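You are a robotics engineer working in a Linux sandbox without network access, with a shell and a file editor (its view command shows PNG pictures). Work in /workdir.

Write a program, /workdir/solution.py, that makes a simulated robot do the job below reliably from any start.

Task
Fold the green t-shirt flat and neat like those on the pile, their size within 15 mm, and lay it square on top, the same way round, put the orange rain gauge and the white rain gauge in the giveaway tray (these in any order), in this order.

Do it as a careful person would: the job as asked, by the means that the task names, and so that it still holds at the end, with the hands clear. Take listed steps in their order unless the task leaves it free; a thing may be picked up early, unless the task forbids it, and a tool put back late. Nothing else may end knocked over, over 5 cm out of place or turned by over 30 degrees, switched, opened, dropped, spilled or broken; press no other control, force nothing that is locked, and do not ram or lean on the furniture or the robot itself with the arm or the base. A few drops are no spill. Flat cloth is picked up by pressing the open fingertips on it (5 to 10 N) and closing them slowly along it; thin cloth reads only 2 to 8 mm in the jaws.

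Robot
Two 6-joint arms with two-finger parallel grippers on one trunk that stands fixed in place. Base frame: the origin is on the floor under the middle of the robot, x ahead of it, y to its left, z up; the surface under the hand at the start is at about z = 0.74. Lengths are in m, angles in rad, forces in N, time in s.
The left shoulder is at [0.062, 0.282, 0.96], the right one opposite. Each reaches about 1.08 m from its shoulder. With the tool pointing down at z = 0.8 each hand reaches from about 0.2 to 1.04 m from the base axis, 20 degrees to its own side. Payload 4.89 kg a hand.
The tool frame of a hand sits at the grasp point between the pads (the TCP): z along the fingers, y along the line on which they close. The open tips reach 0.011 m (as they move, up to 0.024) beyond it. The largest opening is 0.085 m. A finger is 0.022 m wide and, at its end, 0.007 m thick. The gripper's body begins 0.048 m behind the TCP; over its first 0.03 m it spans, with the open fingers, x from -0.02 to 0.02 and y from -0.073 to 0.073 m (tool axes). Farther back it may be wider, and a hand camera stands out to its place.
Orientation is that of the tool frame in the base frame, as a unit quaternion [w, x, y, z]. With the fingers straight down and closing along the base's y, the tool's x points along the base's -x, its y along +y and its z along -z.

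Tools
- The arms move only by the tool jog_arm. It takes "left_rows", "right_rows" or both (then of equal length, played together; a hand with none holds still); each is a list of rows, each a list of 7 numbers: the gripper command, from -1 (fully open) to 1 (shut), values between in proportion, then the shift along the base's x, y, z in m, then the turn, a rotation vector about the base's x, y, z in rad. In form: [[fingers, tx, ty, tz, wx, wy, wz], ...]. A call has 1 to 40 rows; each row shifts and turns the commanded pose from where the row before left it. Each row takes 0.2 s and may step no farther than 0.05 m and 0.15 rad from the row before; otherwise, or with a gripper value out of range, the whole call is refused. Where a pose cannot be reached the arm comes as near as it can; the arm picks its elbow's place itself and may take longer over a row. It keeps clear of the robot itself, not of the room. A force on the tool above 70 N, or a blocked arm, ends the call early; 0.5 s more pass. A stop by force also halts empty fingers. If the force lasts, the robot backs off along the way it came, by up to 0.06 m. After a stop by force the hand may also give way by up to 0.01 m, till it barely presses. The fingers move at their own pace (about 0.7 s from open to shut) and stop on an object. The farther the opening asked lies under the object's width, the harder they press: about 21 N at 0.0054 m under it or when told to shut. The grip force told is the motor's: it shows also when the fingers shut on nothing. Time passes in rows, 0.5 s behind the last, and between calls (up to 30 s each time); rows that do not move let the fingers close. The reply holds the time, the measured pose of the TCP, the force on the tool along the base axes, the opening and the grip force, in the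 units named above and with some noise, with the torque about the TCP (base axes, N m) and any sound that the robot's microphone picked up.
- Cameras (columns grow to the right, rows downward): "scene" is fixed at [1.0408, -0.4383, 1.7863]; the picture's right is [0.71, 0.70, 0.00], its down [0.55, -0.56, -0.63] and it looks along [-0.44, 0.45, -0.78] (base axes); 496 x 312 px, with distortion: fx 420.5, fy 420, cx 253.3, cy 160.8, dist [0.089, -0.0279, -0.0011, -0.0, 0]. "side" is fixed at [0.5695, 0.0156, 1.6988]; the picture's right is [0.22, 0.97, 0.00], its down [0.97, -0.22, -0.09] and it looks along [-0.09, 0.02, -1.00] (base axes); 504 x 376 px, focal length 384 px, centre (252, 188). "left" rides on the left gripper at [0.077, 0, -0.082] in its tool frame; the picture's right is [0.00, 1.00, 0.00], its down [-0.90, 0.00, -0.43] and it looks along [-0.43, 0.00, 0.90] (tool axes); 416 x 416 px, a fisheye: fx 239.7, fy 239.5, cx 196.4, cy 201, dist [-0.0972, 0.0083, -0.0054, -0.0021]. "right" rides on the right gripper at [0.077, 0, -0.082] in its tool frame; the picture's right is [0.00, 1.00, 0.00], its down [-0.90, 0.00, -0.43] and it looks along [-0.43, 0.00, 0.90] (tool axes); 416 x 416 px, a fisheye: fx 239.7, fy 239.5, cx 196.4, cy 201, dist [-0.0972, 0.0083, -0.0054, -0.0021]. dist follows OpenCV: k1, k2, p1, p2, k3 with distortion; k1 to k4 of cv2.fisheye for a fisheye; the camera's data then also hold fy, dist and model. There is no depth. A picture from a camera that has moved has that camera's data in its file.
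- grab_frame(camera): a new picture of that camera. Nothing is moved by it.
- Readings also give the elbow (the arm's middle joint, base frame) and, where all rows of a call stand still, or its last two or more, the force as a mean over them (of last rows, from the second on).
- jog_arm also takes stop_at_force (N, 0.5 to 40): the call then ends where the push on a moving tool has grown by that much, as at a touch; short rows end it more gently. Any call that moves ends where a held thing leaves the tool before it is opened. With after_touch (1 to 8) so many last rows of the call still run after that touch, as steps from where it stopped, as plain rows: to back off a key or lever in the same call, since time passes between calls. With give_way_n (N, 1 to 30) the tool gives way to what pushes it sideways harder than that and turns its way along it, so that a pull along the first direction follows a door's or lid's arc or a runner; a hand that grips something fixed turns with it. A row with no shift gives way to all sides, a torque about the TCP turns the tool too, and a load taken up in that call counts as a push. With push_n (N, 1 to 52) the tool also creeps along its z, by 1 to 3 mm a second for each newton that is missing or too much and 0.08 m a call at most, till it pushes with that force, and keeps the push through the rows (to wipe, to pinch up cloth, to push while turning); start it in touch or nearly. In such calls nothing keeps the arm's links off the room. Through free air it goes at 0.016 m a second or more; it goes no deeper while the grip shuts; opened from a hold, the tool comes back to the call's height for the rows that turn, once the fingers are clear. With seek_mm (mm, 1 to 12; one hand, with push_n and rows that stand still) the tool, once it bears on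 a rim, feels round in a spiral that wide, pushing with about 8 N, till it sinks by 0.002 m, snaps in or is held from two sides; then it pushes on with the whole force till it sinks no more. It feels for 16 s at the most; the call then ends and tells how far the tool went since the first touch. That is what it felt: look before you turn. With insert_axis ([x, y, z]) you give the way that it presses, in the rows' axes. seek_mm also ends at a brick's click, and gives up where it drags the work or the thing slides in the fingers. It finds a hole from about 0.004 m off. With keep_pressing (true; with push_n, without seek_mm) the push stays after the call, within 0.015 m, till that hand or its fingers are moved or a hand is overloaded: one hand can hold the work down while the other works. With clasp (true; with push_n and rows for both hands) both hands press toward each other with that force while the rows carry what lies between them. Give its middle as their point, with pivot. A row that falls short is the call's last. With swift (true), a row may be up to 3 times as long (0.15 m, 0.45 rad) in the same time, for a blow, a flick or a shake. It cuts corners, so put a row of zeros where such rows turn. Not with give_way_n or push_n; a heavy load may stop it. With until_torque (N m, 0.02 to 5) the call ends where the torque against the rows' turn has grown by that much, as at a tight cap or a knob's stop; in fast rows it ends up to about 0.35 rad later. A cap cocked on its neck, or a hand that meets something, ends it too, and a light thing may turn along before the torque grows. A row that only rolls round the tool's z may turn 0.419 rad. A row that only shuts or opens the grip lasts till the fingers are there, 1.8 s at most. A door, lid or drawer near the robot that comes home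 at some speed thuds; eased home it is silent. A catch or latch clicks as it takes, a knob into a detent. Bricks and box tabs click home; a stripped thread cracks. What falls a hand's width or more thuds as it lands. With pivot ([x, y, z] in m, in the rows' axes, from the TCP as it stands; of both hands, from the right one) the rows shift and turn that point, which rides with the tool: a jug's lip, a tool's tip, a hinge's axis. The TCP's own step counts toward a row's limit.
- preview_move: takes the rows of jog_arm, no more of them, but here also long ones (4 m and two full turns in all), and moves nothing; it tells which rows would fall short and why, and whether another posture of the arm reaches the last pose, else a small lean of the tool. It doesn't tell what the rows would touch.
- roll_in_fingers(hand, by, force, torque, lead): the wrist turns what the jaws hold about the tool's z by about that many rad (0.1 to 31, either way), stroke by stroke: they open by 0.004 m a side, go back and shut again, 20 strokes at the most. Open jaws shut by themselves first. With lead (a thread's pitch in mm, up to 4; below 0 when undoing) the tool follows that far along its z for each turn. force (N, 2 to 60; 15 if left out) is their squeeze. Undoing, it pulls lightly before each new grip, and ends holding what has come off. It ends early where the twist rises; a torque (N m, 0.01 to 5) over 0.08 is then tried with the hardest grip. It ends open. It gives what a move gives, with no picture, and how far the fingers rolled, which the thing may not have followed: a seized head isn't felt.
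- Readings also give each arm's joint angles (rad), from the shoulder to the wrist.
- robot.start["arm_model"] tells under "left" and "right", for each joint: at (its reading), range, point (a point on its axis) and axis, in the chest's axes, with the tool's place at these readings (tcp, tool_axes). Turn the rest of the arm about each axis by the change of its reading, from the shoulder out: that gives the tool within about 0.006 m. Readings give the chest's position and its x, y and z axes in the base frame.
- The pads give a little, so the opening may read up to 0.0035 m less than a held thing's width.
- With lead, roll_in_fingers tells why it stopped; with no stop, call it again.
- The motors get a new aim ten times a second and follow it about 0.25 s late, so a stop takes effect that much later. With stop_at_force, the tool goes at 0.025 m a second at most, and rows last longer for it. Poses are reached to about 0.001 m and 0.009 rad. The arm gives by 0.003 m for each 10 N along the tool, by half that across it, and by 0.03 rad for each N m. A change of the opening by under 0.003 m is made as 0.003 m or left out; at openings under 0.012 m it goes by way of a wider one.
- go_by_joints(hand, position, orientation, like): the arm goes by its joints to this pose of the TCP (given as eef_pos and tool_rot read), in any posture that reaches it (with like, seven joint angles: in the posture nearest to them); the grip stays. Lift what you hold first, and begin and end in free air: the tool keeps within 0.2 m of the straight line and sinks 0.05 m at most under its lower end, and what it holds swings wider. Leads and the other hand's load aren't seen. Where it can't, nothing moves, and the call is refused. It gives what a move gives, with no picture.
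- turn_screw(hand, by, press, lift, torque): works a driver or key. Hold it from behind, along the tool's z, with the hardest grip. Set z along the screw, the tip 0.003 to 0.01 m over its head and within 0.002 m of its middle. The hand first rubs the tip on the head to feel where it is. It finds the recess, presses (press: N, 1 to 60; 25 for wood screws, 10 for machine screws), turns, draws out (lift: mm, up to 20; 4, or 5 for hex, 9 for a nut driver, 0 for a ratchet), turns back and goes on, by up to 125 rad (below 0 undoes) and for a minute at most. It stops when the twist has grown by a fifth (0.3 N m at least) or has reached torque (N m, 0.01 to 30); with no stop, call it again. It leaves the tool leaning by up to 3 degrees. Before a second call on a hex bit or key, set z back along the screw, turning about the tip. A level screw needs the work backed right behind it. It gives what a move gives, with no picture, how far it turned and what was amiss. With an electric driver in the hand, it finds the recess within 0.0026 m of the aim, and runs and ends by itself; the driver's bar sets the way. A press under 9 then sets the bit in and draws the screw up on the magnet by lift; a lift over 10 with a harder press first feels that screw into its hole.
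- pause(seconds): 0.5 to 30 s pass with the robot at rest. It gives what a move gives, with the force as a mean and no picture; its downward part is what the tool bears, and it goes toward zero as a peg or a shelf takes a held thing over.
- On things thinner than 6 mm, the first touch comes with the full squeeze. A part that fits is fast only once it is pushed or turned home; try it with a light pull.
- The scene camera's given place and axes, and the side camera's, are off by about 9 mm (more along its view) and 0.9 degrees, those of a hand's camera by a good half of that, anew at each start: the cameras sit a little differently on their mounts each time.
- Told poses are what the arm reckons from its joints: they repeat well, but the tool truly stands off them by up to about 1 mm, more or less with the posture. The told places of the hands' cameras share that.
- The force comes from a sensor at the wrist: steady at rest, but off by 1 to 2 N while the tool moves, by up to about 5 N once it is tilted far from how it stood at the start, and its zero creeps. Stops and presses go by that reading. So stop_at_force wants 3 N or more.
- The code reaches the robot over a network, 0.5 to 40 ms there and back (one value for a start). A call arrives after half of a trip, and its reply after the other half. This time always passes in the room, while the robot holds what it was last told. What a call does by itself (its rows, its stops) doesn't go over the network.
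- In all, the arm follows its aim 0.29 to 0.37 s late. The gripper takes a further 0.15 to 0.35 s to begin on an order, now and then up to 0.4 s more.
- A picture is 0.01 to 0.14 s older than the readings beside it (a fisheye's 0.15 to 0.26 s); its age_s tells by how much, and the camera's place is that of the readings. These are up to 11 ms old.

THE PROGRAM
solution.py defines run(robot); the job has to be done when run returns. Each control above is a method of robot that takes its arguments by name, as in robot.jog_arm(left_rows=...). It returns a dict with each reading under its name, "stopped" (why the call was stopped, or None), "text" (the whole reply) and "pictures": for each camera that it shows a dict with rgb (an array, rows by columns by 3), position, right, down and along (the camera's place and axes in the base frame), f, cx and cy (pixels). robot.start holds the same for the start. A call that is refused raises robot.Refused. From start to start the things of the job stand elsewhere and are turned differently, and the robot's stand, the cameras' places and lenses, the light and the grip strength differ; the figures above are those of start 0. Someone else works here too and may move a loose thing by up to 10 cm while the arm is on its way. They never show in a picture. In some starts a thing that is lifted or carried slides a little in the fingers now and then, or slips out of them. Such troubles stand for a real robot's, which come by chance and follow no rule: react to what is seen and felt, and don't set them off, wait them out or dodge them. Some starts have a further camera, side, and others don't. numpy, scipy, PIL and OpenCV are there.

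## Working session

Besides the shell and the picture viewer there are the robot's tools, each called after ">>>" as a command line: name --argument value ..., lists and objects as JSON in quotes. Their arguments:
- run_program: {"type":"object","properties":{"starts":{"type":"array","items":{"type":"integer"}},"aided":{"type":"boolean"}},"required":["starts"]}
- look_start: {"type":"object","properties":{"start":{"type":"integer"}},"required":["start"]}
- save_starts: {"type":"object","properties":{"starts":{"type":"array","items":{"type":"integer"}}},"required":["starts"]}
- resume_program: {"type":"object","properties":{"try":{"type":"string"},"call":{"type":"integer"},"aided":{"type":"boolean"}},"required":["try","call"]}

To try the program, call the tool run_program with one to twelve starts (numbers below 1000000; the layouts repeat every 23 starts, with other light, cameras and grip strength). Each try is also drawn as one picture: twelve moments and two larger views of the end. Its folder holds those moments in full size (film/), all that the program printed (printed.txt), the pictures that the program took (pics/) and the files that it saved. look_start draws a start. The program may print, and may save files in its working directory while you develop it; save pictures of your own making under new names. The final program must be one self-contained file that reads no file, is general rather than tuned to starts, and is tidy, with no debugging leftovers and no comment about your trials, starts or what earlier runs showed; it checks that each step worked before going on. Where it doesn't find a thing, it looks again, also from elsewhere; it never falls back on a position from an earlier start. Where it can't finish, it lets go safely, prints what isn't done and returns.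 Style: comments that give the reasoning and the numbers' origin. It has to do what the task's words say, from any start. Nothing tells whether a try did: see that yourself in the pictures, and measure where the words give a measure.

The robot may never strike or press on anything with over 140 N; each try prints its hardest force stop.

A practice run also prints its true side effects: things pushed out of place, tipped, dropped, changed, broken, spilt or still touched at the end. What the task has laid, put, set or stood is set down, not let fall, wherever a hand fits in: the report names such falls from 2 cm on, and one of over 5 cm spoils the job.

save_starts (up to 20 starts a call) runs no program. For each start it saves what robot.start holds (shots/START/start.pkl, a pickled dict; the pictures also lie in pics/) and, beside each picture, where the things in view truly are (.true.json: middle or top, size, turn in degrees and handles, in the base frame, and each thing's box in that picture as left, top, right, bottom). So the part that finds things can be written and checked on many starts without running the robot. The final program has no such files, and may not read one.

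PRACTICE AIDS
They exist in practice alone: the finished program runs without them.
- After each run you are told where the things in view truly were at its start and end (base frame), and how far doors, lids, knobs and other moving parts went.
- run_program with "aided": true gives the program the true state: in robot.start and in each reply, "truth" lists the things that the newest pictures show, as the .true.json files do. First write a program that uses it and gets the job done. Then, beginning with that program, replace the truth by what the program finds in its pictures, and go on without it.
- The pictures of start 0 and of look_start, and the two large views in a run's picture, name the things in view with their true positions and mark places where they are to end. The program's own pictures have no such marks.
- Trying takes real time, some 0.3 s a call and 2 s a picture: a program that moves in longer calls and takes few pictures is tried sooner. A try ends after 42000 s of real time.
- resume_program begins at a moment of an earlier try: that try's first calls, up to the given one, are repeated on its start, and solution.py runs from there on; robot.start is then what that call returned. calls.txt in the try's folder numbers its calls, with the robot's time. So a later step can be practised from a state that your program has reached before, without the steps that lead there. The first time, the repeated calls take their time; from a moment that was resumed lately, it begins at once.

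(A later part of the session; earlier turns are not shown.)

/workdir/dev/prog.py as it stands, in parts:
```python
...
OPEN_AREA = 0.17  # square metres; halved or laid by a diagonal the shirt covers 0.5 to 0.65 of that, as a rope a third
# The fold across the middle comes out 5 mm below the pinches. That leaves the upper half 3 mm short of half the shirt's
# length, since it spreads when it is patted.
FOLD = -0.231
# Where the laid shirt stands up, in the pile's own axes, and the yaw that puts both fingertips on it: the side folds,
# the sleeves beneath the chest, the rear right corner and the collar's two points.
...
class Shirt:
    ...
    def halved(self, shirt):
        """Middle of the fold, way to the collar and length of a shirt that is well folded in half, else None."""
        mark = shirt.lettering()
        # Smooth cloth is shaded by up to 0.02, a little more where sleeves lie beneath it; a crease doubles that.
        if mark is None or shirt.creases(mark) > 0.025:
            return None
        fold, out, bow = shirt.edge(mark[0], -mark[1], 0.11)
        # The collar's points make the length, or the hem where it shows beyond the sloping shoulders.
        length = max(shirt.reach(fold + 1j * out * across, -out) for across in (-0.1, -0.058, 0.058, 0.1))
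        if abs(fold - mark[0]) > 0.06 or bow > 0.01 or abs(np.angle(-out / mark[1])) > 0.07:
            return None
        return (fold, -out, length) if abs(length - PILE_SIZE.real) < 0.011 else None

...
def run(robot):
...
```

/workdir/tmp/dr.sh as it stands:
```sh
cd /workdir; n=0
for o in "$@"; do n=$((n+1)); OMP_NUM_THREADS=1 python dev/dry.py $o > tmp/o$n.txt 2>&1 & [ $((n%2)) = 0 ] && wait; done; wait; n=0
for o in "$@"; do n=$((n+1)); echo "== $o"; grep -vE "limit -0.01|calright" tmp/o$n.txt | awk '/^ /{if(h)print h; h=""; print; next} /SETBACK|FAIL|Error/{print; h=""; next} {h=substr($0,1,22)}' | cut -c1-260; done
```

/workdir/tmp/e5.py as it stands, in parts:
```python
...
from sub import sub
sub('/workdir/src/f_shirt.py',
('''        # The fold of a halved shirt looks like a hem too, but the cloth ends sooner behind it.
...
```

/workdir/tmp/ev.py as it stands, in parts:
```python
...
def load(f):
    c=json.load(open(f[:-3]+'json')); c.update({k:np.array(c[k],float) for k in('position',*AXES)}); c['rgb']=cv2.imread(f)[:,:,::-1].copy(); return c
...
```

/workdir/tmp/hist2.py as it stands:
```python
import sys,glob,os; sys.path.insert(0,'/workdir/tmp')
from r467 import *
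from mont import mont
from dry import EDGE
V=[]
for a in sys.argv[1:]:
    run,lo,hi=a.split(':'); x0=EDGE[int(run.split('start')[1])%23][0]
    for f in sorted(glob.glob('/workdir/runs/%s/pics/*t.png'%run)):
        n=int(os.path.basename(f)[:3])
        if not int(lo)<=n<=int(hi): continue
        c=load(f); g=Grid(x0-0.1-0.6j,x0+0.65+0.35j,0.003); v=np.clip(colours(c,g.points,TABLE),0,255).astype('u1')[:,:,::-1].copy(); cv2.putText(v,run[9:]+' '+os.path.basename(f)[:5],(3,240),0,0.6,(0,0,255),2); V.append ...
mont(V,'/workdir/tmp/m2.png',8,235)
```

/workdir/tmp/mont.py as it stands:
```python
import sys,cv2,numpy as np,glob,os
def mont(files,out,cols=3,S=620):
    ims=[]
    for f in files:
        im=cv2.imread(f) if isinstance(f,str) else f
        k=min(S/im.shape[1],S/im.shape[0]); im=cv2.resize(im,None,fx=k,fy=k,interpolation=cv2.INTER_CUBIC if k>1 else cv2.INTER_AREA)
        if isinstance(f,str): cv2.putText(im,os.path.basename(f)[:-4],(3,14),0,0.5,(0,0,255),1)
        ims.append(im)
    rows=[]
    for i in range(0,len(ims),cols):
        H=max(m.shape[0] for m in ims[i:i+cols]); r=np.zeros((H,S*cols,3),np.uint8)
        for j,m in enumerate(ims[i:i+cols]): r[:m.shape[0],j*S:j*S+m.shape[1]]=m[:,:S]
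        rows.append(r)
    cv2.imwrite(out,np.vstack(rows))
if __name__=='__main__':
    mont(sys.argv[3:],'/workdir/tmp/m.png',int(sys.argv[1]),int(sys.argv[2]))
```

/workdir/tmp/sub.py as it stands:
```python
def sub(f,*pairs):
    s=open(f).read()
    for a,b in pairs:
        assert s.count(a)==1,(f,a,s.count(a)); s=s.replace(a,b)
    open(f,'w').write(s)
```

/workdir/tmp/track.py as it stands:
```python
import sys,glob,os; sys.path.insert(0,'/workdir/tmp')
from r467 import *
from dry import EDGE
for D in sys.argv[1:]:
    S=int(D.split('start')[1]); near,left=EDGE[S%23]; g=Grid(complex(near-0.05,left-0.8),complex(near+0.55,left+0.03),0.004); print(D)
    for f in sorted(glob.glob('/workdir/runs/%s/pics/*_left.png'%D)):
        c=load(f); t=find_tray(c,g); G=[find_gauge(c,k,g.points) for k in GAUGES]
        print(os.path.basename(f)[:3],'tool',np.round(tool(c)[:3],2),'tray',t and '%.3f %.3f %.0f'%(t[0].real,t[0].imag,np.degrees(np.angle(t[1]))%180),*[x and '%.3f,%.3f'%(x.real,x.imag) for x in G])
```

>>> run_program --starts '[9200,9201,9203,9204,9206,9207,9208,9209,9211,9213,9214,11574]'

```text
start 9200: the program ran to its end; ended at 341 s after 227 calls; force stops 0; side effects: none; picture: runs/067_start9200/film.png
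truly, at the start (base frame, m): green t-shirt middle [0.683, -0.087, 0.766], its own corners (two of the hem, then the upper outer ends) [[0.625, -0.099, 0.746], [0.659, -0.058, 0.742], [0.687, -0.122, 0.741], [0.709, 0.057, 0.747]], the middle of its top edge [0.73, -0.057, 0.742], 21% lying open; orange rain gauge middle [0.677, 0.161, 0.788], turned 152.0 degrees; giveaway tray top [0.5, 0.247, 0.744], turned -96.0 degrees; white rain gauge middle [0.75, 0.267, 0.788], turned 128.0 degrees; giveaway tray middle [0.5, 0.247, 0.76], turned -96.0 degrees; folded green t-shirt middle [0.652, -0.527, 0.792], turned -67.0 degrees; folded green t-shirt middle [0.655, -0.521, 0.771], turned -66.0 degrees
truly, at the end (base frame, m): green t-shirt middle [0.639, -0.528, 0.811], its own corners (two of the hem, then the upper outer ends) [[0.751, -0.426, 0.796], [0.747, -0.505, 0.804], [0.626, -0.484, 0.803], [0.672, -0.554, 0.811]], the middle of its top edge [0.746, -0.486, 0.817], 30% lying open; orange rain gauge middle [0.497, 0.211, 0.792], turned -125.0 degrees; giveaway tray top [0.5, 0.247, 0.744], turned -96.0 degrees; white rain gauge middle [0.505, 0.284, 0.792], turned -148.0 degrees; folded green t-shirt middle [0.653, -0.523, 0.792], turned -67.0 degrees; folded green t-shirt middle [0.656, -0.517, 0.771], turned -65.0 degrees; folded green t-shirt middle [0.655, -0.524, 0.75], turned -67.0 degrees; giveaway tray middle [0.5, 0.247, 0.76], turned -96.0 degrees
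The folded shirt measures 0.255 by 0.221 m.
The shirt is on the pile and both gauges are in the tray.

start 9201: the program ran to its end; ended at 338 s after 225 calls; force stops 0; side effects: none; picture: runs/067_start9201/film.png
truly, at the start (base frame, m): green t-shirt middle [0.564, -0.247, 0.766], its own corners (two of the hem, then the upper outer ends) [[0.516, -0.283, 0.746], [0.53, -0.231, 0.742], [0.581, -0.277, 0.741], [0.526, -0.106, 0.747]], the middle of its top edge [0.593, -0.2, 0.742], 20% lying open; orange rain gauge middle [0.585, 0.081, 0.788], turned 155.0 degrees; giveaway tray top [0.419, 0.156, 0.744], turned -102.0 degrees; white rain gauge middle [0.734, 0.2, 0.788], turned -2.0 degrees; giveaway tray middle [0.419, 0.156, 0.76], turned -102.0 degrees; folded green t-shirt middle [0.507, -0.614, 0.792], turned -94.0 degrees; folded green t-shirt middle [0.511, -0.611, 0.771], turned -93.0 degrees; folded green t-shirt middle [0.505, -0.619, 0.75], turned -95.0 degrees
truly, at the end (base frame, m): green t-shirt middle [0.497, -0.617, 0.812], its own corners (two of the hem, then the upper outer ends) [[0.636, -0.569, 0.799], [0.598, -0.653, 0.804], [0.514, -0.583, 0.803], [0.511, -0.661, 0.812]], the middle of its top edge [0.615, -0.613, 0.811], 29% lying open; orange rain gauge middle [0.412, 0.122, 0.792], turned -127.0 degrees; giveaway tray top [0.419, 0.156, 0.744], turned -102.0 degrees; white rain gauge middle [0.426, 0.193, 0.792], turned 76.0 degrees; folded green t-shirt middle [0.51, -0.614, 0.792], turned -93.0 degrees; folded green t-shirt middle [0.514, -0.61, 0.771], turned -91.0 degrees; folded green t-shirt middle [0.51, -0.617, 0.75], turned -93.0 degrees; giveaway tray middle [0.419, 0.156, 0.76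], turned -102.0 degrees
The folded shirt measures 0.250 by 0.222 m.
The shirt is on the pile and both gauges are in the tray.

start 9203: the program ran to its end; ended at 358 s after 232 calls; force stops 0; side effects: none; picture: runs/067_start9203/film.png
truly, at the start (base frame, m): green t-shirt middle [0.64, -0.207, 0.766], its own corners (two of the hem, then the upper outer ends) [[0.592, -0.243, 0.746], [0.606, -0.191, 0.742], [0.658, -0.236, 0.741], [0.601, -0.066, 0.747]], the middle of its top edge [0.669, -0.159, 0.742], 20% lying open; orange rain gauge middle [0.77, 0.05, 0.788], turned -114.0 degrees; giveaway tray top [0.524, 0.135, 0.744], turned -73.0 degrees; white rain gauge middle [0.667, 0.138, 0.788], turned 42.0 degrees; giveaway tray middle [0.524, 0.135, 0.76], turned -73.0 degrees
truly, at the end (base frame, m): green t-shirt middle [0.632, -0.7, 0.811], its own corners (two of the hem, then the upper outer ends) [[0.732, -0.583, 0.802], [0.729, -0.658, 0.803], [0.623, -0.652, 0.803], [0.663, -0.727, 0.813]], the middle of its top edge [0.735, -0.647, 0.812], 30% lying open; orange rain gauge middle [0.534, 0.096, 0.792], turned 180.0 degrees; giveaway tray top [0.522, 0.134, 0.744], turned -72.0 degrees; white rain gauge middle [0.511, 0.171, 0.792], turned -36.0 degrees; folded green t-shirt middle [0.643, -0.693, 0.792], turned -63.0 degrees; folded green t-shirt middle [0.646, -0.687, 0.771], turned -62.0 degrees; folded green t-shirt middle [0.646, -0.694, 0.75], turned -64.0 degrees; giveaway tray middle [0.522, 0.134, 0.76], turned -72.0 degrees
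The folded shirt measures 0.253 by 0.218 m.
The shirt is on the pile and both gauges are in the tray.

start 9204: the program ran to its end; ended at 348 s after 231 calls; force stops 0; side effects: none; picture: runs/067_start9204/film.png
truly, at the start (base frame, m): green t-shirt middle [0.611, -0.26, 0.766], its own corners (two of the hem, then the upper outer ends) [[0.565, -0.298, 0.746], [0.576, -0.246, 0.742], [0.63, -0.29, 0.741], [0.567, -0.121, 0.747]], the middle of its top edge [0.638, -0.212, 0.742], 20% lying open; orange rain gauge middle [0.793, 0.041, 0.788], turned -130.0 degrees; giveaway tray top [0.519, 0.157, 0.744], turned -72.0 degrees; white rain gauge middle [0.776, 0.196, 0.788], turned -39.0 degrees; giveaway tray middle [0.519, 0.157, 0.76], turned -72.0 degrees; folded green t-shirt middle [0.692, -0.654, 0.792], turned -109.0 degrees; folded green t-shirt middle [0.698, -0.654, 0.771], turned -108.0 degrees; folded green t-shirt middle [0.69, -0.657, 0.75], turned -110.0 degrees
truly, at the end (base frame, m): green t-shirt middle [0.681, -0.65, 0.811], its own corners (two of the hem, then the upper outer ends) [[0.818, -0.641, 0.803], [0.772, -0.685, 0.804], [0.707, -0.61, 0.803], [0.693, -0.682, 0.816]], the middle of its top edge [0.795, -0.691, 0.81], 29% lying open; orange rain gauge middle [0.532, 0.121, 0.792], turned 158.0 degrees; giveaway tray top [0.52, 0.158, 0.744], turned -72.0 degrees; white rain gauge middle [0.508, 0.192, 0.792], turned -109.0 degrees; folded green t-shirt middle [0.691, -0.654, 0.792], turned -108.0 degrees; folded green t-shirt middle [0.696, -0.655, 0.771], turned -107.0 degrees; folded green t-shirt middle [0.691, -0.658, 0.75], turned -109.0 degrees; giveaway tray middle [0.52, 0.158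, 0.76], turned -72.0 degrees
The folded shirt measures 0.255 by 0.222 m.
The shirt is on the pile and both gauges are in the tray.

start 9206: the program ran to its end; ended at 348 s after 226 calls; force stops 0; side effects: none; picture: runs/067_start9206/film.png
truly, at the start (base frame, m): green t-shirt middle [0.551, -0.252, 0.766], its own corners (two of the hem, then the upper outer ends) [[0.492, -0.261, 0.746], [0.528, -0.222, 0.742], [0.552, -0.287, 0.741], [0.584, -0.11, 0.747]], the middle of its top edge [0.599, -0.224, 0.742], 20% lying open; orange rain gauge middle [0.674, -0.049, 0.788], turned 91.0 degrees; giveaway tray top [0.452, 0.109, 0.744], turned -96.0 degrees; white rain gauge middle [0.619, 0.255, 0.788], turned 57.0 degrees; brochure box middle [0.895, 0.32, 0.785], turned -86.0 degrees; sticker box middle [0.895, 0.1, 0.765], turned -97.0 degrees; giveaway tray middle [0.452, 0.109, 0.76], turned -96.0 degrees
truly, at the end (base frame, m): green t-shirt middle [0.472, -0.559, 0.811], its own corners (two of the hem, then the upper outer ends) [[0.613, -0.519, 0.8], [0.579, -0.576, 0.804], [0.493, -0.516, 0.803], [0.478, -0.59, 0.817]], the middle of its top edge [0.591, -0.569, 0.81], 30% lying open; orange rain gauge middle [0.45, 0.071, 0.792], turned 175.0 degrees; giveaway tray top [0.453, 0.109, 0.744], turned -96.0 degrees; white rain gauge middle [0.458, 0.147, 0.792], turned 140.0 degrees; folded green t-shirt middle [0.486, -0.558, 0.792], turned -96.0 degrees; folded green t-shirt middle [0.49, -0.557, 0.771], turned -95.0 degrees; folded green t-shirt middle [0.486, -0.563, 0.75], turned -97.0 degrees; giveaway tray middle [0.453, 0.109, 0.76], turned -96.0 degrees
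The folded shirt measures 0.253 by 0.220 m.
The shirt is on the pile and both gauges are in the tray.

start 9207: the program ran to its end; ended at 355 s after 231 calls; force stops 0; side effects: none; picture: runs/067_start9207/film.png
truly, at the start (base frame, m): green t-shirt middle [0.602, -0.242, 0.766], its own corners (two of the hem, then the upper outer ends) [[0.559, -0.283, 0.746], [0.567, -0.23, 0.742], [0.623, -0.27, 0.741], [0.55, -0.106, 0.747]], the middle of its top edge [0.626, -0.192, 0.742], 20% lying open; orange rain gauge middle [0.621, 0.075, 0.788], turned 48.0 degrees; giveaway tray top [0.47, 0.036, 0.744], turned -98.0 degrees; white rain gauge middle [0.797, 0.162, 0.788], turned 124.0 degrees; folded green t-shirt middle [0.596, -0.582, 0.792], turned -110.0 degrees; folded green t-shirt middle [0.602, -0.582, 0.771], turned -109.0 degrees; giveaway tray middle [0.47, 0.036, 0.76], turned -98.0 degrees; folded green t-shirt middle [0.594, -0.583, 0.75], turned -112.0 degrees
truly, at the end (base frame, m): green t-shirt middle [0.588, -0.579, 0.811], its own corners (two of the hem, then the upper outer ends) [[0.734, -0.56, 0.797], [0.685, -0.637, 0.807], [0.616, -0.538, 0.803], [0.597, -0.607, 0.817]], the middle of its top edge [0.698, -0.62, 0.812], 29% lying open; orange rain gauge middle [0.465, -0.001, 0.792], turned 131.0 degrees; giveaway tray top [0.469, 0.035, 0.744], turned -97.0 degrees; white rain gauge middle [0.474, 0.073, 0.792], turned -147.0 degrees; folded green t-shirt middle [0.598, -0.582, 0.792], turned -109.0 degrees; folded green t-shirt middle [0.603, -0.583, 0.771], turned -108.0 degrees; folded green t-shirt middle [0.597, -0.585, 0.75], turned -110.0 degrees
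The folded shirt measures 0.248 by 0.219 m.
The shirt is on the pile and both gauges are in the tray.

start 9208: the program ran to its end; ended at 885 s after 499 calls; force stops 0; side effects: none; picture: runs/067_start9208/film.png
truly, at the start (base frame, m): green t-shirt middle [0.48, -0.209, 0.766], its own corners (two of the hem, then the upper outer ends) [[0.425, -0.232, 0.746], [0.451, -0.185, 0.742], [0.489, -0.243, 0.741], [0.479, -0.063, 0.747]], the middle of its top edge [0.52, -0.171, 0.742], 20% lying open; orange rain gauge middle [0.666, -0.016, 0.788], turned -6.0 degrees; giveaway tray top [0.501, 0.221, 0.744], turned 179.0 degrees; white rain gauge middle [0.566, -0.039, 0.788], turned 158.0 degrees; giveaway tray middle [0.501, 0.221, 0.76], turned 179.0 degrees; brochure box middle [0.845, 0.27, 0.785], turned -86.0 degrees
truly, at the end (base frame, m): green t-shirt middle [0.453, -0.719, 0.812], its own corners (two of the hem, then the upper outer ends) [[0.52, -0.626, 0.804], [0.57, -0.696, 0.804], [0.451, -0.672, 0.803], [0.47, -0.731, 0.817]], the middle of its top edge [0.559, -0.671, 0.809], 30% lying open; orange rain gauge middle [0.466, 0.22, 0.792], turned -5.0 degrees; giveaway tray top [0.501, 0.221, 0.744], turned -180.0 degrees; white rain gauge middle [0.54, 0.221, 0.792], turned 157.0 degrees; giveaway tray middle [0.501, 0.221, 0.76], turned -180.0 degrees; folded green t-shirt middle [0.473, -0.711, 0.771], turned -67.0 degrees; folded green t-shirt middle [0.475, -0.715, 0.75], turned -67.0 degrees
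The folded shirt measures 0.259 by 0.220 m.
Once more: it is not safely of the pile's size
The folded shirt measures 0.259 by 0.221 m.
Once more: it is not safely of the pile's size
The folded shirt measures 0.248 by 0.226 m.
The shirt is on the pile and both gauges are in the tray.

start 9209: the program ran to its end; ended at 338 s after 225 calls; force stops 0; side effects: none; picture: runs/067_start9209/film.png
truly, at the start (base frame, m): green t-shirt middle [0.645, -0.23, 0.766], its own corners (two of the hem, then the upper outer ends) [[0.587, -0.245, 0.746], [0.619, -0.202, 0.742], [0.65, -0.264, 0.741], [0.663, -0.085, 0.747]], the middle of its top edge [0.689, -0.197, 0.742], 20% lying open; orange rain gauge middle [0.72, 0.089, 0.788], turned 66.0 degrees; giveaway tray top [0.486, 0.093, 0.744], turned -119.0 degrees; white rain gauge middle [0.527, 0.25, 0.788], turned 171.0 degrees; giveaway tray middle [0.486, 0.093, 0.76], turned -119.0 degrees; folded green t-shirt middle [0.573, -0.649, 0.792], turned -74.0 degrees; folded green t-shirt middle [0.578, -0.639, 0.771], turned -73.0 degrees; folded green t-shirt middle [0.575, -0.645, 0.75], turned -75.0 degrees
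truly, at the end (base frame, m): green t-shirt middle [0.562, -0.65, 0.811], its own corners (two of the hem, then the upper outer ends) [[0.677, -0.556, 0.805], [0.655, -0.639, 0.804], [0.575, -0.604, 0.803], [0.583, -0.684, 0.814]], the middle of its top edge [0.678, -0.606, 0.809], 30% lying open; orange rain gauge middle [0.47, 0.061, 0.792], turned 128.0 degrees; giveaway tray top [0.487, 0.093, 0.744], turned -118.0 degrees; white rain gauge middle [0.505, 0.126, 0.792], turned -127.0 degrees; folded green t-shirt middle [0.572, -0.646, 0.792], turned -73.0 degrees; folded green t-shirt middle [0.577, -0.637, 0.771], turned -71.0 degrees; folded green t-shirt middle [0.576, -0.642, 0.75], turned -73.0 degrees; giveaway tray middle [0.487, 0.093, 0.76], turned -118.0 degrees
The folded shirt measures 0.253 by 0.223 m.
The shirt is on the pile and both gauges are in the tray.

start 9211: the program ran to its end; ended at 419 s after 261 calls; force stops 0; side effects: none; picture: runs/067_start9211/film.png
truly, at the start (base frame, m): green t-shirt middle [0.657, -0.221, 0.766], its own corners (two of the hem, then the upper outer ends) [[0.603, -0.247, 0.746], [0.627, -0.199, 0.742], [0.669, -0.254, 0.741], [0.648, -0.075, 0.747]], the middle of its top edge [0.695, -0.18, 0.742], 20% lying open; orange rain gauge middle [0.778, 0.158, 0.788], turned 62.0 degrees; giveaway tray top [0.515, 0.236, 0.744], turned -109.0 degrees; white rain gauge middle [0.672, 0.306, 0.788], turned -33.0 degrees; giveaway tray middle [0.515, 0.236, 0.76], turned -109.0 degrees; folded green t-shirt middle [0.681, -0.502, 0.792], turned -69.0 degrees; folded green t-shirt middle [0.685, -0.496, 0.771], turned -67.0 degrees; folded green t-shirt middle [0.682, -0.502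, 0.75], turned -70.0 degrees
truly, at the end (base frame, m): green t-shirt middle [0.67, -0.503, 0.811], its own corners (two of the hem, then the upper outer ends) [[0.77, -0.416, 0.804], [0.785, -0.494, 0.804], [0.672, -0.454, 0.803], [0.704, -0.529, 0.811]], the middle of its top edge [0.784, -0.457, 0.811], 30% lying open; orange rain gauge middle [0.503, 0.202, 0.792], turned 136.0 degrees; giveaway tray top [0.514, 0.236, 0.744], turned -108.0 degrees; white rain gauge middle [0.527, 0.273, 0.792], turned 77.0 degrees; folded green t-shirt middle [0.681, -0.498, 0.792], turned -68.0 degrees; folded green t-shirt middle [0.684, -0.494, 0.771], turned -66.0 degrees; folded green t-shirt middle [0.683, -0.5, 0.75], turned -68.0 degrees; giveaway tray middle [0.514, 0.236, 0.76], turned -108.0 degrees
The folded shirt measures 0.254 by 0.220 m.
Once more: the load slipped out of the fingers
The shirt is on the pile and both gauges are in the tray.

start 9213: the program ran to its end; ended at 438 s after 259 calls; force stops 0; side effects: none; picture: runs/067_start9213/film.png
truly, at the start (base frame, m): green t-shirt middle [0.7, -0.139, 0.766], its own corners (two of the hem, then the upper outer ends) [[0.658, -0.181, 0.746], [0.665, -0.128, 0.742], [0.722, -0.166, 0.741], [0.644, -0.004, 0.747]], the middle of its top edge [0.723, -0.088, 0.742], 20% lying open; orange rain gauge middle [0.876, 0.153, 0.788], turned 41.0 degrees; giveaway tray top [0.508, 0.248, 0.744], turned -82.0 degrees; white rain gauge middle [0.783, 0.224, 0.788], turned -50.0 degrees; giveaway tray middle [0.508, 0.248, 0.76], turned -82.0 degrees; folded green t-shirt middle [0.65, -0.494, 0.792], turned -105.0 degrees
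truly, at the end (base frame, m): green t-shirt middle [0.642, -0.488, 0.811], its own corners (two of the hem, then the upper outer ends) [[0.78, -0.465, 0.803], [0.747, -0.515, 0.804], [0.667, -0.446, 0.803], [0.649, -0.529, 0.814]], the middle of its top edge [0.76, -0.515, 0.811], 29% lying open; orange rain gauge middle [0.514, 0.209, 0.792], turned -43.0 degrees; giveaway tray top [0.508, 0.247, 0.744], turned -82.0 degrees; white rain gauge middle [0.504, 0.282, 0.792], turned -133.0 degrees; folded green t-shirt middle [0.657, -0.49, 0.792], turned -102.0 degrees; folded green t-shirt middle [0.662, -0.494, 0.771], turned -101.0 degrees; folded green t-shirt middle [0.656, -0.497, 0.75], turned -104.0 degrees; giveaway tray middle [0.508, 0.247, 0.76], turned -82.0 degrees
The folded shirt measures 0.249 by 0.220 m.
The shirt is on the pile and both gauges are in the tray.

start 9214: the program ran to its end; ended at 347 s after 229 calls; force stops 0; side effects: none; picture: runs/067_start9214/film.png
truly, at the start (base frame, m): green t-shirt middle [0.557, -0.315, 0.766], its own corners (two of the hem, then the upper outer ends) [[0.499, -0.329, 0.746], [0.533, -0.286, 0.742], [0.562, -0.349, 0.741], [0.579, -0.17, 0.747]], the middle of its top edge [0.603, -0.283, 0.742], 21% lying open; orange rain gauge middle [0.699, 0.017, 0.788], turned 21.0 degrees; giveaway tray top [0.472, -0.028, 0.744], turned -143.0 degrees; white rain gauge middle [0.466, 0.199, 0.788], turned 102.0 degrees; folded green t-shirt middle [0.504, -0.647, 0.792], turned -68.0 degrees; folded green t-shirt middle [0.507, -0.641, 0.771], turned -66.0 degrees; giveaway tray middle [0.472, -0.028, 0.76], turned -143.0 degrees; folded green t-shirt middle [0.505, -0.647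, 0.75], turned -69.0 degrees
truly, at the end (base frame, m): green t-shirt middle [0.496, -0.647, 0.811], its own corners (two of the hem, then the upper outer ends) [[0.598, -0.543, 0.804], [0.588, -0.602, 0.804], [0.496, -0.598, 0.803], [0.522, -0.678, 0.815]], the middle of its top edge [0.602, -0.589, 0.81], 30% lying open; orange rain gauge middle [0.444, -0.048, 0.792], turned 61.0 degrees; giveaway tray top [0.473, -0.026, 0.744], turned -142.0 degrees; white rain gauge middle [0.503, -0.003, 0.792], turned 142.0 degrees; folded green t-shirt middle [0.509, -0.643, 0.792], turned -66.0 degrees; folded green t-shirt middle [0.513, -0.638, 0.771], turned -65.0 degrees; folded green t-shirt middle [0.512, -0.644, 0.75], turned -67.0 degrees
The folded shirt measures 0.248 by 0.222 m.
The shirt is on the pile and both gauges are in the tray.

start 11574: the program ran to its end; ended at 372 s after 241 calls; force stops 0; side effects: none; picture: runs/067_start11574/film.png
truly, at the start (base frame, m): green t-shirt middle [0.924, -0.192, 0.766], its own corners (two of the hem, then the upper outer ends) [[0.865, -0.201, 0.746], [0.901, -0.162, 0.742], [0.925, -0.227, 0.741], [0.957, -0.05, 0.747]], the middle of its top edge [0.972, -0.164, 0.742], 20% lying open; orange rain gauge middle [0.752, 0.37, 0.788], turned -165.0 degrees; giveaway tray top [0.766, 0.077, 0.744], turned -77.0 degrees; white rain gauge middle [0.922, 0.323, 0.788], turned -155.0 degrees; giveaway tray middle [0.766, 0.077, 0.76], turned -77.0 degrees
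truly, at the end (base frame, m): green t-shirt middle [0.92, -0.562, 0.812], its own corners (two of the hem, then the upper outer ends) [[1.049, -0.515, 0.804], [1.024, -0.589, 0.806], [0.961, -0.526, 0.803], [0.922, -0.601, 0.813]], the middle of its top edge [1.039, -0.552, 0.809], 29% lying open; orange rain gauge middle [0.776, 0.041, 0.792], turned 118.0 degrees; giveaway tray top [0.767, 0.078, 0.744], turned -77.0 degrees; white rain gauge middle [0.759, 0.112, 0.792], turned 129.0 degrees; folded green t-shirt middle [0.93, -0.56, 0.792], turned -93.0 degrees; folded green t-shirt middle [0.934, -0.557, 0.771], turned -91.0 degrees; folded green t-shirt middle [0.93, -0.564, 0.75], turned -93.0 degrees; giveaway tray middle [0.767, 0.078, 0.76], turned -77.0 degrees
The folded shirt measures 0.249 by 0.224 m.
The shirt is on the pile and both gauges are in the tray.
```

```bash
cd /workdir; python tmp/sm0.py 067 >/dev/null 2>&1; python tmp/sm6.py 067; python - <<'E'
import pickle,sys,numpy as np,cv2
V=pickle.load(open('/workdir/tmp/sm6.pkl','rb'))
V=[cv2.resize(v,None,fx=0.7,fy=0.7) for v in V]
V+=[V[0]*0]*(-len(V)%3)
cv2.imwrite('/workdir/tmp/m2.png',np.vstack([np.hstack(V[i:i+3]) for i in range(0,len(V),3)]))
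E
python tmp/ev.py 067 9200:0.653:-0.523:-67 9201:0.51:-0.614:-93 9203:0.643:-0.693:-63 9204:0.691:-0.654:-108 9206:0.486:-0.558:-96 9207:0.598:-0.582:-109 9208:0.47:-0.716:-68 9209:0.572:-0.646:-73 9211:0.681:-0.498:-68 9213:0.657:-0.49:-102 9214:0.509:-0.643:-66 11574:0.93:-0.56:-93; grep -n -i -E "left the|leaves|slip|thud" runs/067_start9211/calls.txt | cut -c1-260; tail -45 runs/067_start9211/calls.txt | cut -c1-170
```

```text
start lay near | skew | letter-fold | half len x5 | rear L M R | front L R | letters x | len | letters
[[ 9206     6    25     0    29   247   248   251   250   250  -125  -122  -126   125   114   -92   251     2]
 [ 9208     8    20    -1    29   240   247   249   251   249  -126  -126  -127   118   117   -97   247     3]
 [ 9200     0    40     4    29   248   248   252   252   251  -123  -126  -130   122   115   -93   254    -4]
 [ 9201     1    30    -2    30   245   248   251   250   249  -127  -126  -125   119   117   -96   249     4]
 [ 9203     3    40     2    30   250   252   252   250   247  -123  -124  -128   121   115   -93   252    -2]
 [ 9208     8    20    -1    31   245   250   252   251   247  -126  -121  -120   126   125   -89   258     3]
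 [ 9208     8    20    -1    31   248   249   249   250   247  -127  -127  -135   120   113   -92   258     1]
 [11574     5    60    -3    32   248   249   250   248   244  -127  -122  -123   121   120   -89   248     7]
 [ 9214    14    25    -1    32   244   245   245   244   243  -127  -123  -127   120   119   -90   247     5]
 [ 9209     9    35    -2    32   244   242   244   243   239  -123  -123  -128   121   118   -87   252     3]
 [ 9213    13    40     2    33   240   240   240   241   242  -125  -122  -126   120   121   -85   248     0]
 [ 9211    11    40     3    33   239   242   243   246   249  -124  -124  -130   123   118   -86   254    -1]
 [ 9207     7    30     0    34   243   243   245   245   243  -119  -118  -123   121   116   -83   247    -1]
 [ 9204     4    40     2    41   240   244   245   247   247  -123  -122  -128   125   118   -80   254    -2]]
[9376.1    6.9   33.2    0.    31.9  244.3  246.3  247.7  247.6  246.3 -124.7 -123.3 -126.9  121.5  117.6  -89.4  251.3    1.3]
[609.6   4.   10.8   2.    3.    3.5   3.5   3.6   3.2   3.3   2.2   2.3   3.6   2.2   3.    4.5   3.7   2.9]
9200 fit 0.20 pile moved 0.004 0.4deg | x -0.132 0.123 y -0.110 0.110 size 0.255 x 0.220 | box 0.247 x 0.223 turn -2.6 fill 0.96 letters -2.6deg
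9201 fit 0.25 pile moved 0.004 0.7deg | x -0.129 0.120 y -0.113 0.108 size 0.249 x 0.221 | box 0.249 x 0.219 turn 1.2 fill 0.94 letters 2.9deg
9203 fit 0.21 pile moved 0.003 0.2deg | x -0.129 0.124 y -0.109 0.108 size 0.253 x 0.217 | box 0.247 x 0.221 turn -2.0 fill 0.94 letters -1.2deg
9204 fit 0.22 pile moved 0.003 0.4deg | x -0.129 0.125 y -0.108 0.113 size 0.254 x 0.221 | box 0.250 x 0.224 turn -2.3 fill 0.93 letters -1.7deg
9206 fit 0.27 pile moved 0.004 0.6deg | x -0.126 0.125 y -0.112 0.106 size 0.251 x 0.218 | box 0.251 x 0.218 turn -0.0 fill 0.94 letters 1.1deg
9207 fit 0.25 pile moved 0.002 1.1deg | x -0.124 0.123 y -0.110 0.108 size 0.247 x 0.218 | box 0.242 x 0.220 turn -1.7 fill 0.96 letters -0.3deg
9208 fit 0.19 pile moved 0.007 -0.8deg | x -0.132 0.116 y -0.108 0.116 size 0.248 x 0.224 | box 0.252 x 0.219 turn 2.6 fill 0.94 letters 1.5deg
9209 fit 0.21 pile moved 0.003 0.7deg | x -0.128 0.124 y -0.111 0.111 size 0.252 x 0.222 | box 0.247 x 0.226 turn -2.0 fill 0.93 letters 2.0deg
9211 fit 0.18 pile moved 0.004 0.3deg | x -0.130 0.121 y -0.110 0.110 size 0.252 x 0.220 | box 0.250 x 0.221 turn -0.6 fill 0.94 letters 0.1deg
9213 fit 0.33 pile moved 0.009 2.4deg | x -0.128 0.121 y -0.110 0.109 size 0.249 x 0.219 | box 0.249 x 0.219 turn 0.0 fill 0.95 letters 0.6deg
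9214 fit 0.16 pile moved 0.007 1.3deg | x -0.127 0.121 y -0.107 0.113 size 0.248 x 0.220 | box 0.248 x 0.220 turn 0.0 fill 0.95 letters 2.4deg
11574 fit 0.28 pile moved 0.002 -0.3deg | x -0.128 0.122 y -0.110 0.113 size 0.250 x 0.223 | box 0.247 x 0.223 turn 1.4 fill 0.94 letters 4.3deg
217 351.5 s jog_arm
218 353.5 s jog_arm
219 354.9 s jog_arm
220 356.4 s jog_arm
221 356.4 s grab_frame
222 357.7 s jog_arm
223 357.7 s grab_frame
224 359.6 s jog_arm
225 359.6 s grab_frame
226 361.5 s jog_arm
227 361.5 s grab_frame
228 365.0 s jog_arm
229 367.1 s jog_arm
230 372.0 s jog_arm
231 374.7 s jog_arm
232 376.2 s jog_arm
233 377.4 s jog_arm
234 379.3 s jog_arm
235 379.3 s grab_frame
236 381.0 s jog_arm
237 381.0 s grab_frame
238 382.9 s jog_arm
239 382.9 s grab_frame
240 386.4 s jog_arm
241 388.3 s jog_arm
242 390.7 s jog_arm
243 392.1 s jog_arm
244 393.4 s jog_arm
245 395.1 s jog_arm
246 395.1 s grab_frame
247 396.4 s jog_arm
248 396.4 s grab_frame
249 398.0 s jog_arm
250 398.0 s grab_frame
251 399.8 s jog_arm
252 399.8 s grab_frame
253 403.3 s jog_arm
254 405.4 s jog_arm
255 409.3 s jog_arm
256 412.1 s jog_arm
257 413.4 s jog_arm
258 414.6 s jog_arm
259 416.5 s jog_arm
260 416.5 s grab_frame
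261 418.7 s jog_arm
```

View /workdir/tmp/m.png

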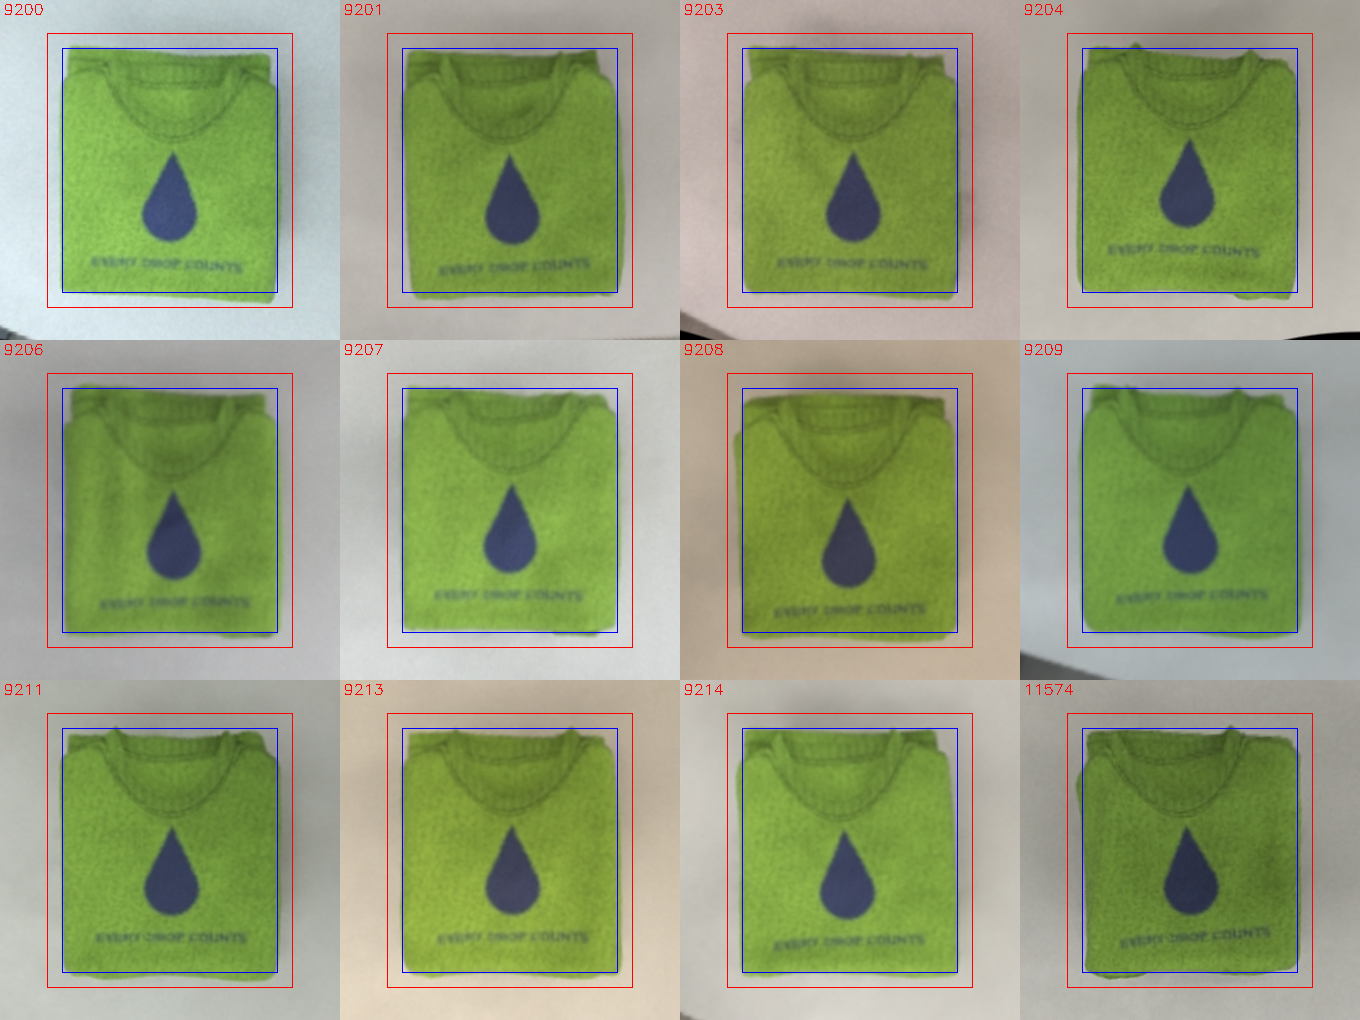

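View /workdir/tmp/m2.png

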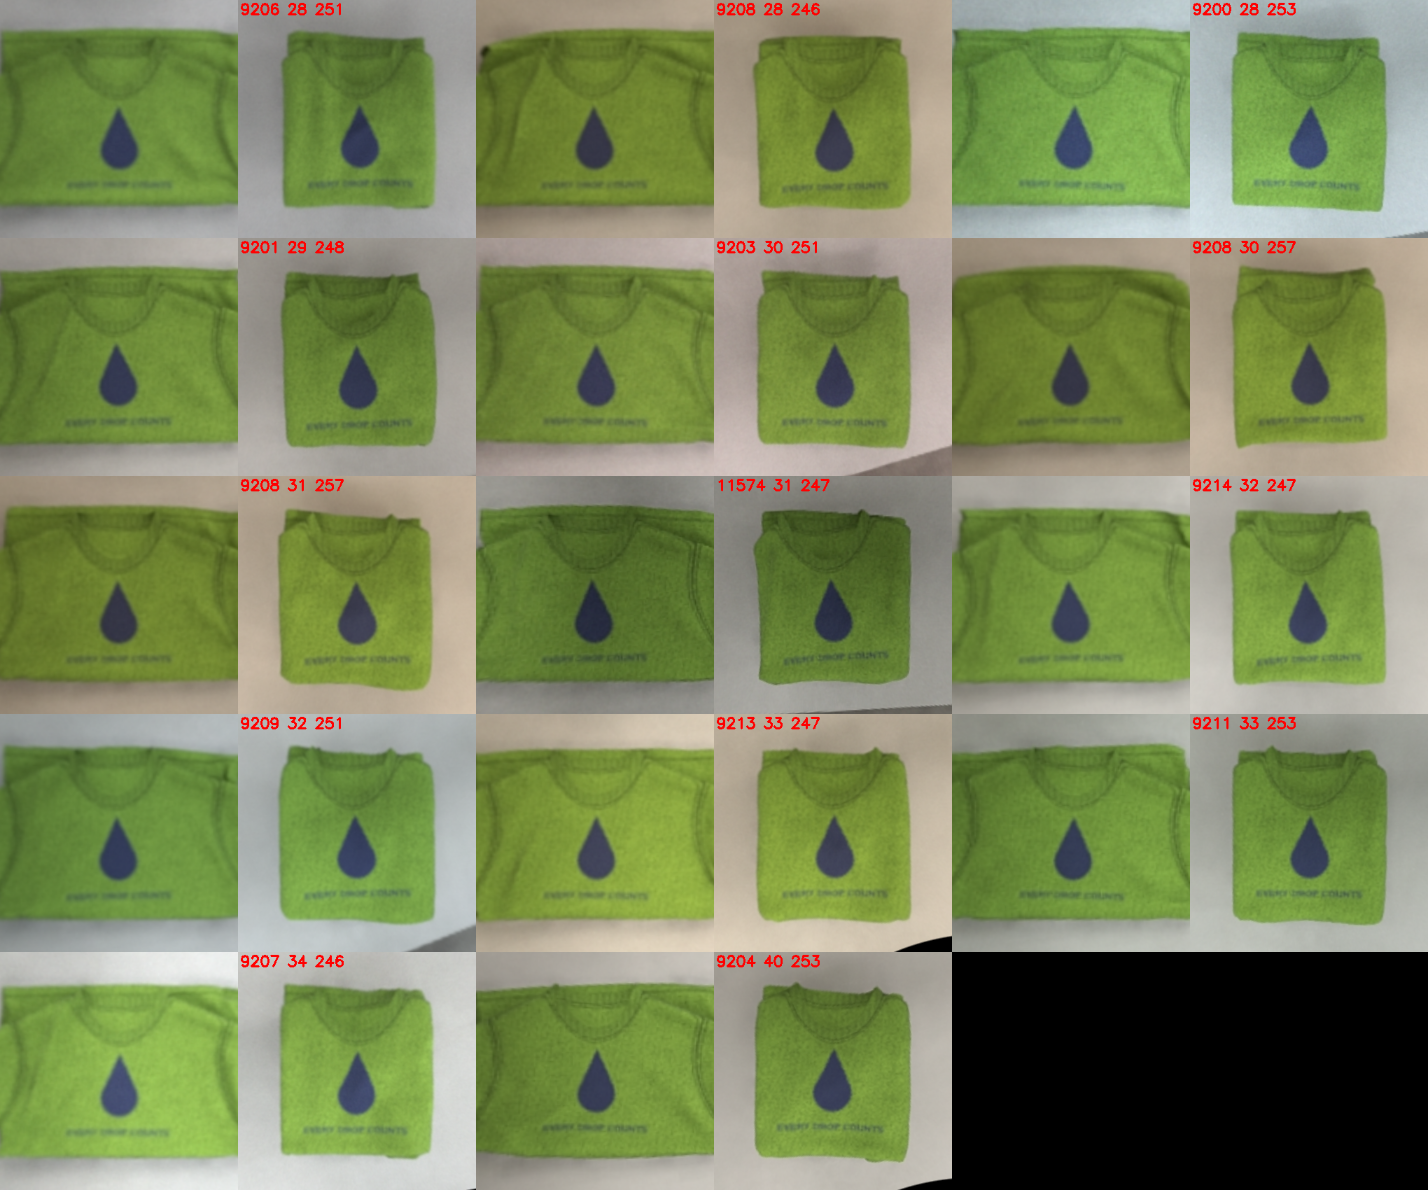

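```bash
cd /workdir && grep -n "LETTERING" src/*.py; sed -n '/^LETTERING/,+2p;/shirt.s own/,+8p' src/b_pictures.py | head -40; python tmp/track.py runs/067_start9211 2>&1 | tail -22
```

```text
src/b_pictures.py:213:LETTERING, HALF_CHEST = -0.197, 0.178  # the line of letters runs from armpit to armpit
src/b_pictures.py:257:        plain = inside(own, 0.055, 1, 0.15 + 0.16j) & (np.abs(own.real) > 0.011) & (np.abs(own + LETTERING) > 0.085)
src/f_shirt.py:260:            point = middle + way * (FOLD - LETTERING + off / 2)
LETTERING, HALF_CHEST = -0.197, 0.178  # the line of letters runs from armpit to armpit
STEP = 0.002
PATTERN = resampled(np.r_[HALF_OUTLINE, HALF_OUTLINE[:0:-1].conj()], STEP)
runs/067_start9211
```

```bash
cd /workdir && sed -n 203,216p src/b_pictures.py; cat tmp/track.py | head -30; python - <<'E'
import numpy as np,subprocess
subprocess.run('python /workdir/tmp/sm6.py 058 059 060 062 065 066 067 >/dev/null',shell=True)
R=np.load('/workdir/tmp/sm6.npy'); L=R[:,[5,6,8,9]].max(1)-R[:,4]
print(np.sort(L).round().astype(int))
E
```

```text
    """A closed polygon as points at equal steps."""
    points = np.append(points, points[0])
    run = np.r_[0, np.cumsum(np.abs(np.diff(points)))]
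    return np.interp(np.arange(0, run[-1] - step / 2, step), run, points)


# The flat shirt, measured from above: real toward the collar, imaginary to its left, 0 between the collar's points.
HALF_OUTLINE = np.array([-0.019, -0.014 + 0.03j, 0.058j, -0.05 + 0.149j, -0.135 + 0.265j, -0.213 + 0.195j,
                         -0.197 + 0.167j, -0.478 + 0.168j])
SLEEVE_TIP, HEM_CORNER = HALF_OUTLINE[[4, 7]]
LETTERING, HALF_CHEST = -0.197, 0.178  # the line of letters runs from armpit to armpit
STEP = 0.002
PATTERN = resampled(np.r_[HALF_OUTLINE, HALF_OUTLINE[:0:-1].conj()], STEP)
# Stretches of that outline by distance from the neck: collar with one sleeve, and hem with 0.1 of each seam.
import sys,glob,os; sys.path.insert(0,'/workdir/tmp')
from r467 import *
from dry import EDGE
for D in sys.argv[1:]:
    S=int(D.split('start')[1]); near,left=EDGE[S%23]; g=Grid(complex(near-0.05,left-0.8),complex(near+0.55,left+0.03),0.004); print(D)
    for f in sorted(glob.glob('/workdir/runs/%s/pics/*_left.png'%D)):
        c=load(f); t=find_tray(c,g); G=[find_gauge(c,k,g.points) for k in GAUGES]
        print(os.path.basename(f)[:3],'tool',np.round(tool(c)[:3],2),'tray',t and '%.3f %.3f %.0f'%(t[0].real,t[0].imag,np.degrees(np.angle(t[1]))%180),*[x and '%.3f,%.3f'%(x.real,x.imag) for x in G])
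[200 202 203 203 204 204 205 205 205 205 205 205 205 205 206 206 206 206
 206 206 206 206 206 206 206 207 207 207 207 207 207 207 207 207 207 207
 207 207 207 207 207 207 207 208 208 208 208 208 208 208 208 208 208 208
 208 208 208 209 209 209 209 209 209 209 209 210 210 210 210 210 210 210
 210 211 211 211 211 211 211 212 212 213 213 213 213 214 214 215 215 216
 218 218 220 221 221 222 222 223]
```

```bash
cd /workdir && python tmp/hist2.py runs/067_start9211:200:261 && ls runs/067_start9211/pics/*.png | tail -22 | xargs -n1 basename | tr '\n' ' '
```

```text
Traceback (most recent call last):
  File "/workdir/tmp/hist2.py", line 12, in <module>
    mont(V,'/workdir/tmp/m2.png',8,235)
    ~~~~^^^^^^^^^^^^^^^^^^^^^^^^^^^^^^^
  File "/workdir/tmp/mont.py", line 14, in mont
    cv2.imwrite(out,np.vstack(rows))
                    ~~~~~~~~~^^^^^^
ValueError: need at least one array to concatenate
```

View /workdir/tmp/m2.png

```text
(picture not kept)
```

```bash
cd /workdir && python tmp/track.py 067_start9211 2>&1 | tail -14; python - <<'E'
import sys; sys.path.insert(0,'/workdir/tmp')
from sub import sub
sub('/workdir/src/f_shirt.py',
('''# The fold across the middle comes out 5 mm below the pinches. That leaves the upper half 3 mm short of half the shirt's
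# length, since it spreads when it is patted.
FOLD = -0.231
''','''FOLD = -0.233  # the fold across the middle comes out 5 mm below the pinches, which brings the hem level with the collar
'''),
('''        if abs(fold - mark[0]) > 0.06 or bow > 0.01 or abs(np.angle(-out / mark[1])) > 0.07:
''','''        # Drawn taut, those points lie 0.206 from the lettering; the hem must not stick out far beyond them.
        below = abs(fold - mark[0])
        if below > 0.06 or length - below - 0.206 > 0.012 or bow > 0.01 or abs(np.angle(-out / mark[1])) > 0.07:
'''))
E
python tmp/cat.py; diff dev/prog.py solution.py; grep -n "def edge" -A14 src/b_pictures.py; bash tmp/dr.sh "" "flaw=1 again=1" 2>&1 | cut -c1-220 | tail -40
```

```text
248 tool [0.58 0.56 1.  ] tray 0.480 0.552 90 None 0.627,0.571
250 tool [0.54 0.55 1.02] tray 0.482 0.552 90 None 0.628,0.571
258 tool [0.57 0.24 1.02] tray 0.509 0.244 72 0.703,0.573 0.628,0.570
260 tool [0.57 0.24 1.02] tray 0.509 0.244 72 0.702,0.573 0.627,0.570
263 tool [0.66 0.57 1.  ] tray 0.520 0.281 72 0.702,0.572 0.628,0.570
265 tool [0.71 0.57 0.89] tray None 0.702,0.571 None
274 tool [0.57 0.24 1.02] tray 0.509 0.244 72 None 0.627,0.570
276 tool [0.58 0.57 1.  ] tray 0.514 0.269 72 0.496,0.213 0.627,0.572
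278 tool [0.63 0.57 0.89] tray None None 0.628,0.569
285 tool [0.57 0.24 1.02] tray 0.509 0.244 72 None 0.584,0.428
287 tool [0.55 0.26 1.  ] tray 0.510 0.245 72 0.498,0.209 0.585,0.428
289 tool [0.54 0.42 1.  ] tray 0.508 0.251 72 0.497,0.210 0.584,0.429
292 tool [0.59 0.42 0.89] tray 0.516 0.263 70 0.497,0.209 0.584,0.427
300 tool [0.57 0.24 1.02] tray 0.509 0.244 72 None 0.522,0.280
1151c1151,1153
< FOLD = -0.233  # the fold across the middle comes out 5 mm below the pinches, which brings the hem level with the collar
---
> # The fold across the middle comes out 5 mm below the pinches. That leaves the upper half 3 mm short of half the shirt's
> # length, since it spreads when it is patted.
> FOLD = -0.231
1440,1442c1442
<         # Drawn taut, those points lie 0.206 from the lettering; the hem must not stick out far beyond them.
<         below = abs(fold - mark[0])
<         if below > 0.06 or length - below - 0.206 > 0.012 or bow > 0.01 or abs(np.angle(-out / mark[1])) > 0.07:
---
>         if abs(fold - mark[0]) > 0.06 or bow > 0.01 or abs(np.angle(-out / mark[1])) > 0.07:
297:    def edge(self, origin, out, half):
298-        """The line fitted to the edge that lies outward from origin: its middle, its normal and its largest bow."""
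299-        across = np.linspace(-half, half, 21)
300-        depth = np.array([self.reach(origin + 1j * out * a, out) for a in across])
301-        slope, offset = np.polyfit(across, depth, 1)
302-        return origin + out * offset, out * turned(-np.arctan(slope)), np.abs(depth - offset - slope * across).max()
== 
10 | 0.2 | OK | t=234 
       gap 0.022 halve:1461>fold_half:1429>release:1249
20 | 0.6 | OK | t=248 
       gap 0.021 halve:1461>fold_half:1429>release:1249
== flaw=1 again=1
2 | 0.55 | OK | t=449 
       pile -0.075 take_off_pile:1575>pinch:1232>travel:669
5 | 0.6 | OK | t=444 c
       pile 0.005 take_off_pile:1575>pinch:1232>travel:669
10 | 0.2 | OK | t=388 
       gap 0.022 halve:1461>fold_half:1429>release:1249
17 | 0.25 | OK | t=440
       pile -0.0 take_off_pile:1575>pinch:1232>travel:669
19 | 0.65 | OK | t=455
       pile -0.075 take_off_pile:1575>pinch:1232>travel:669
20 | 0.6 | OK | t=421 
       gap 0.021 halve:1461>fold_half:1429>release:1249
22 | 0.55 | OK | t=451
       pile -0.075 take_off_pile:1575>pinch:1232>travel:669
```

```bash
cd /workdir && cp dev/prog.py solution.py && cp solution.py old/solution068.py
```

```text
(no output)
```

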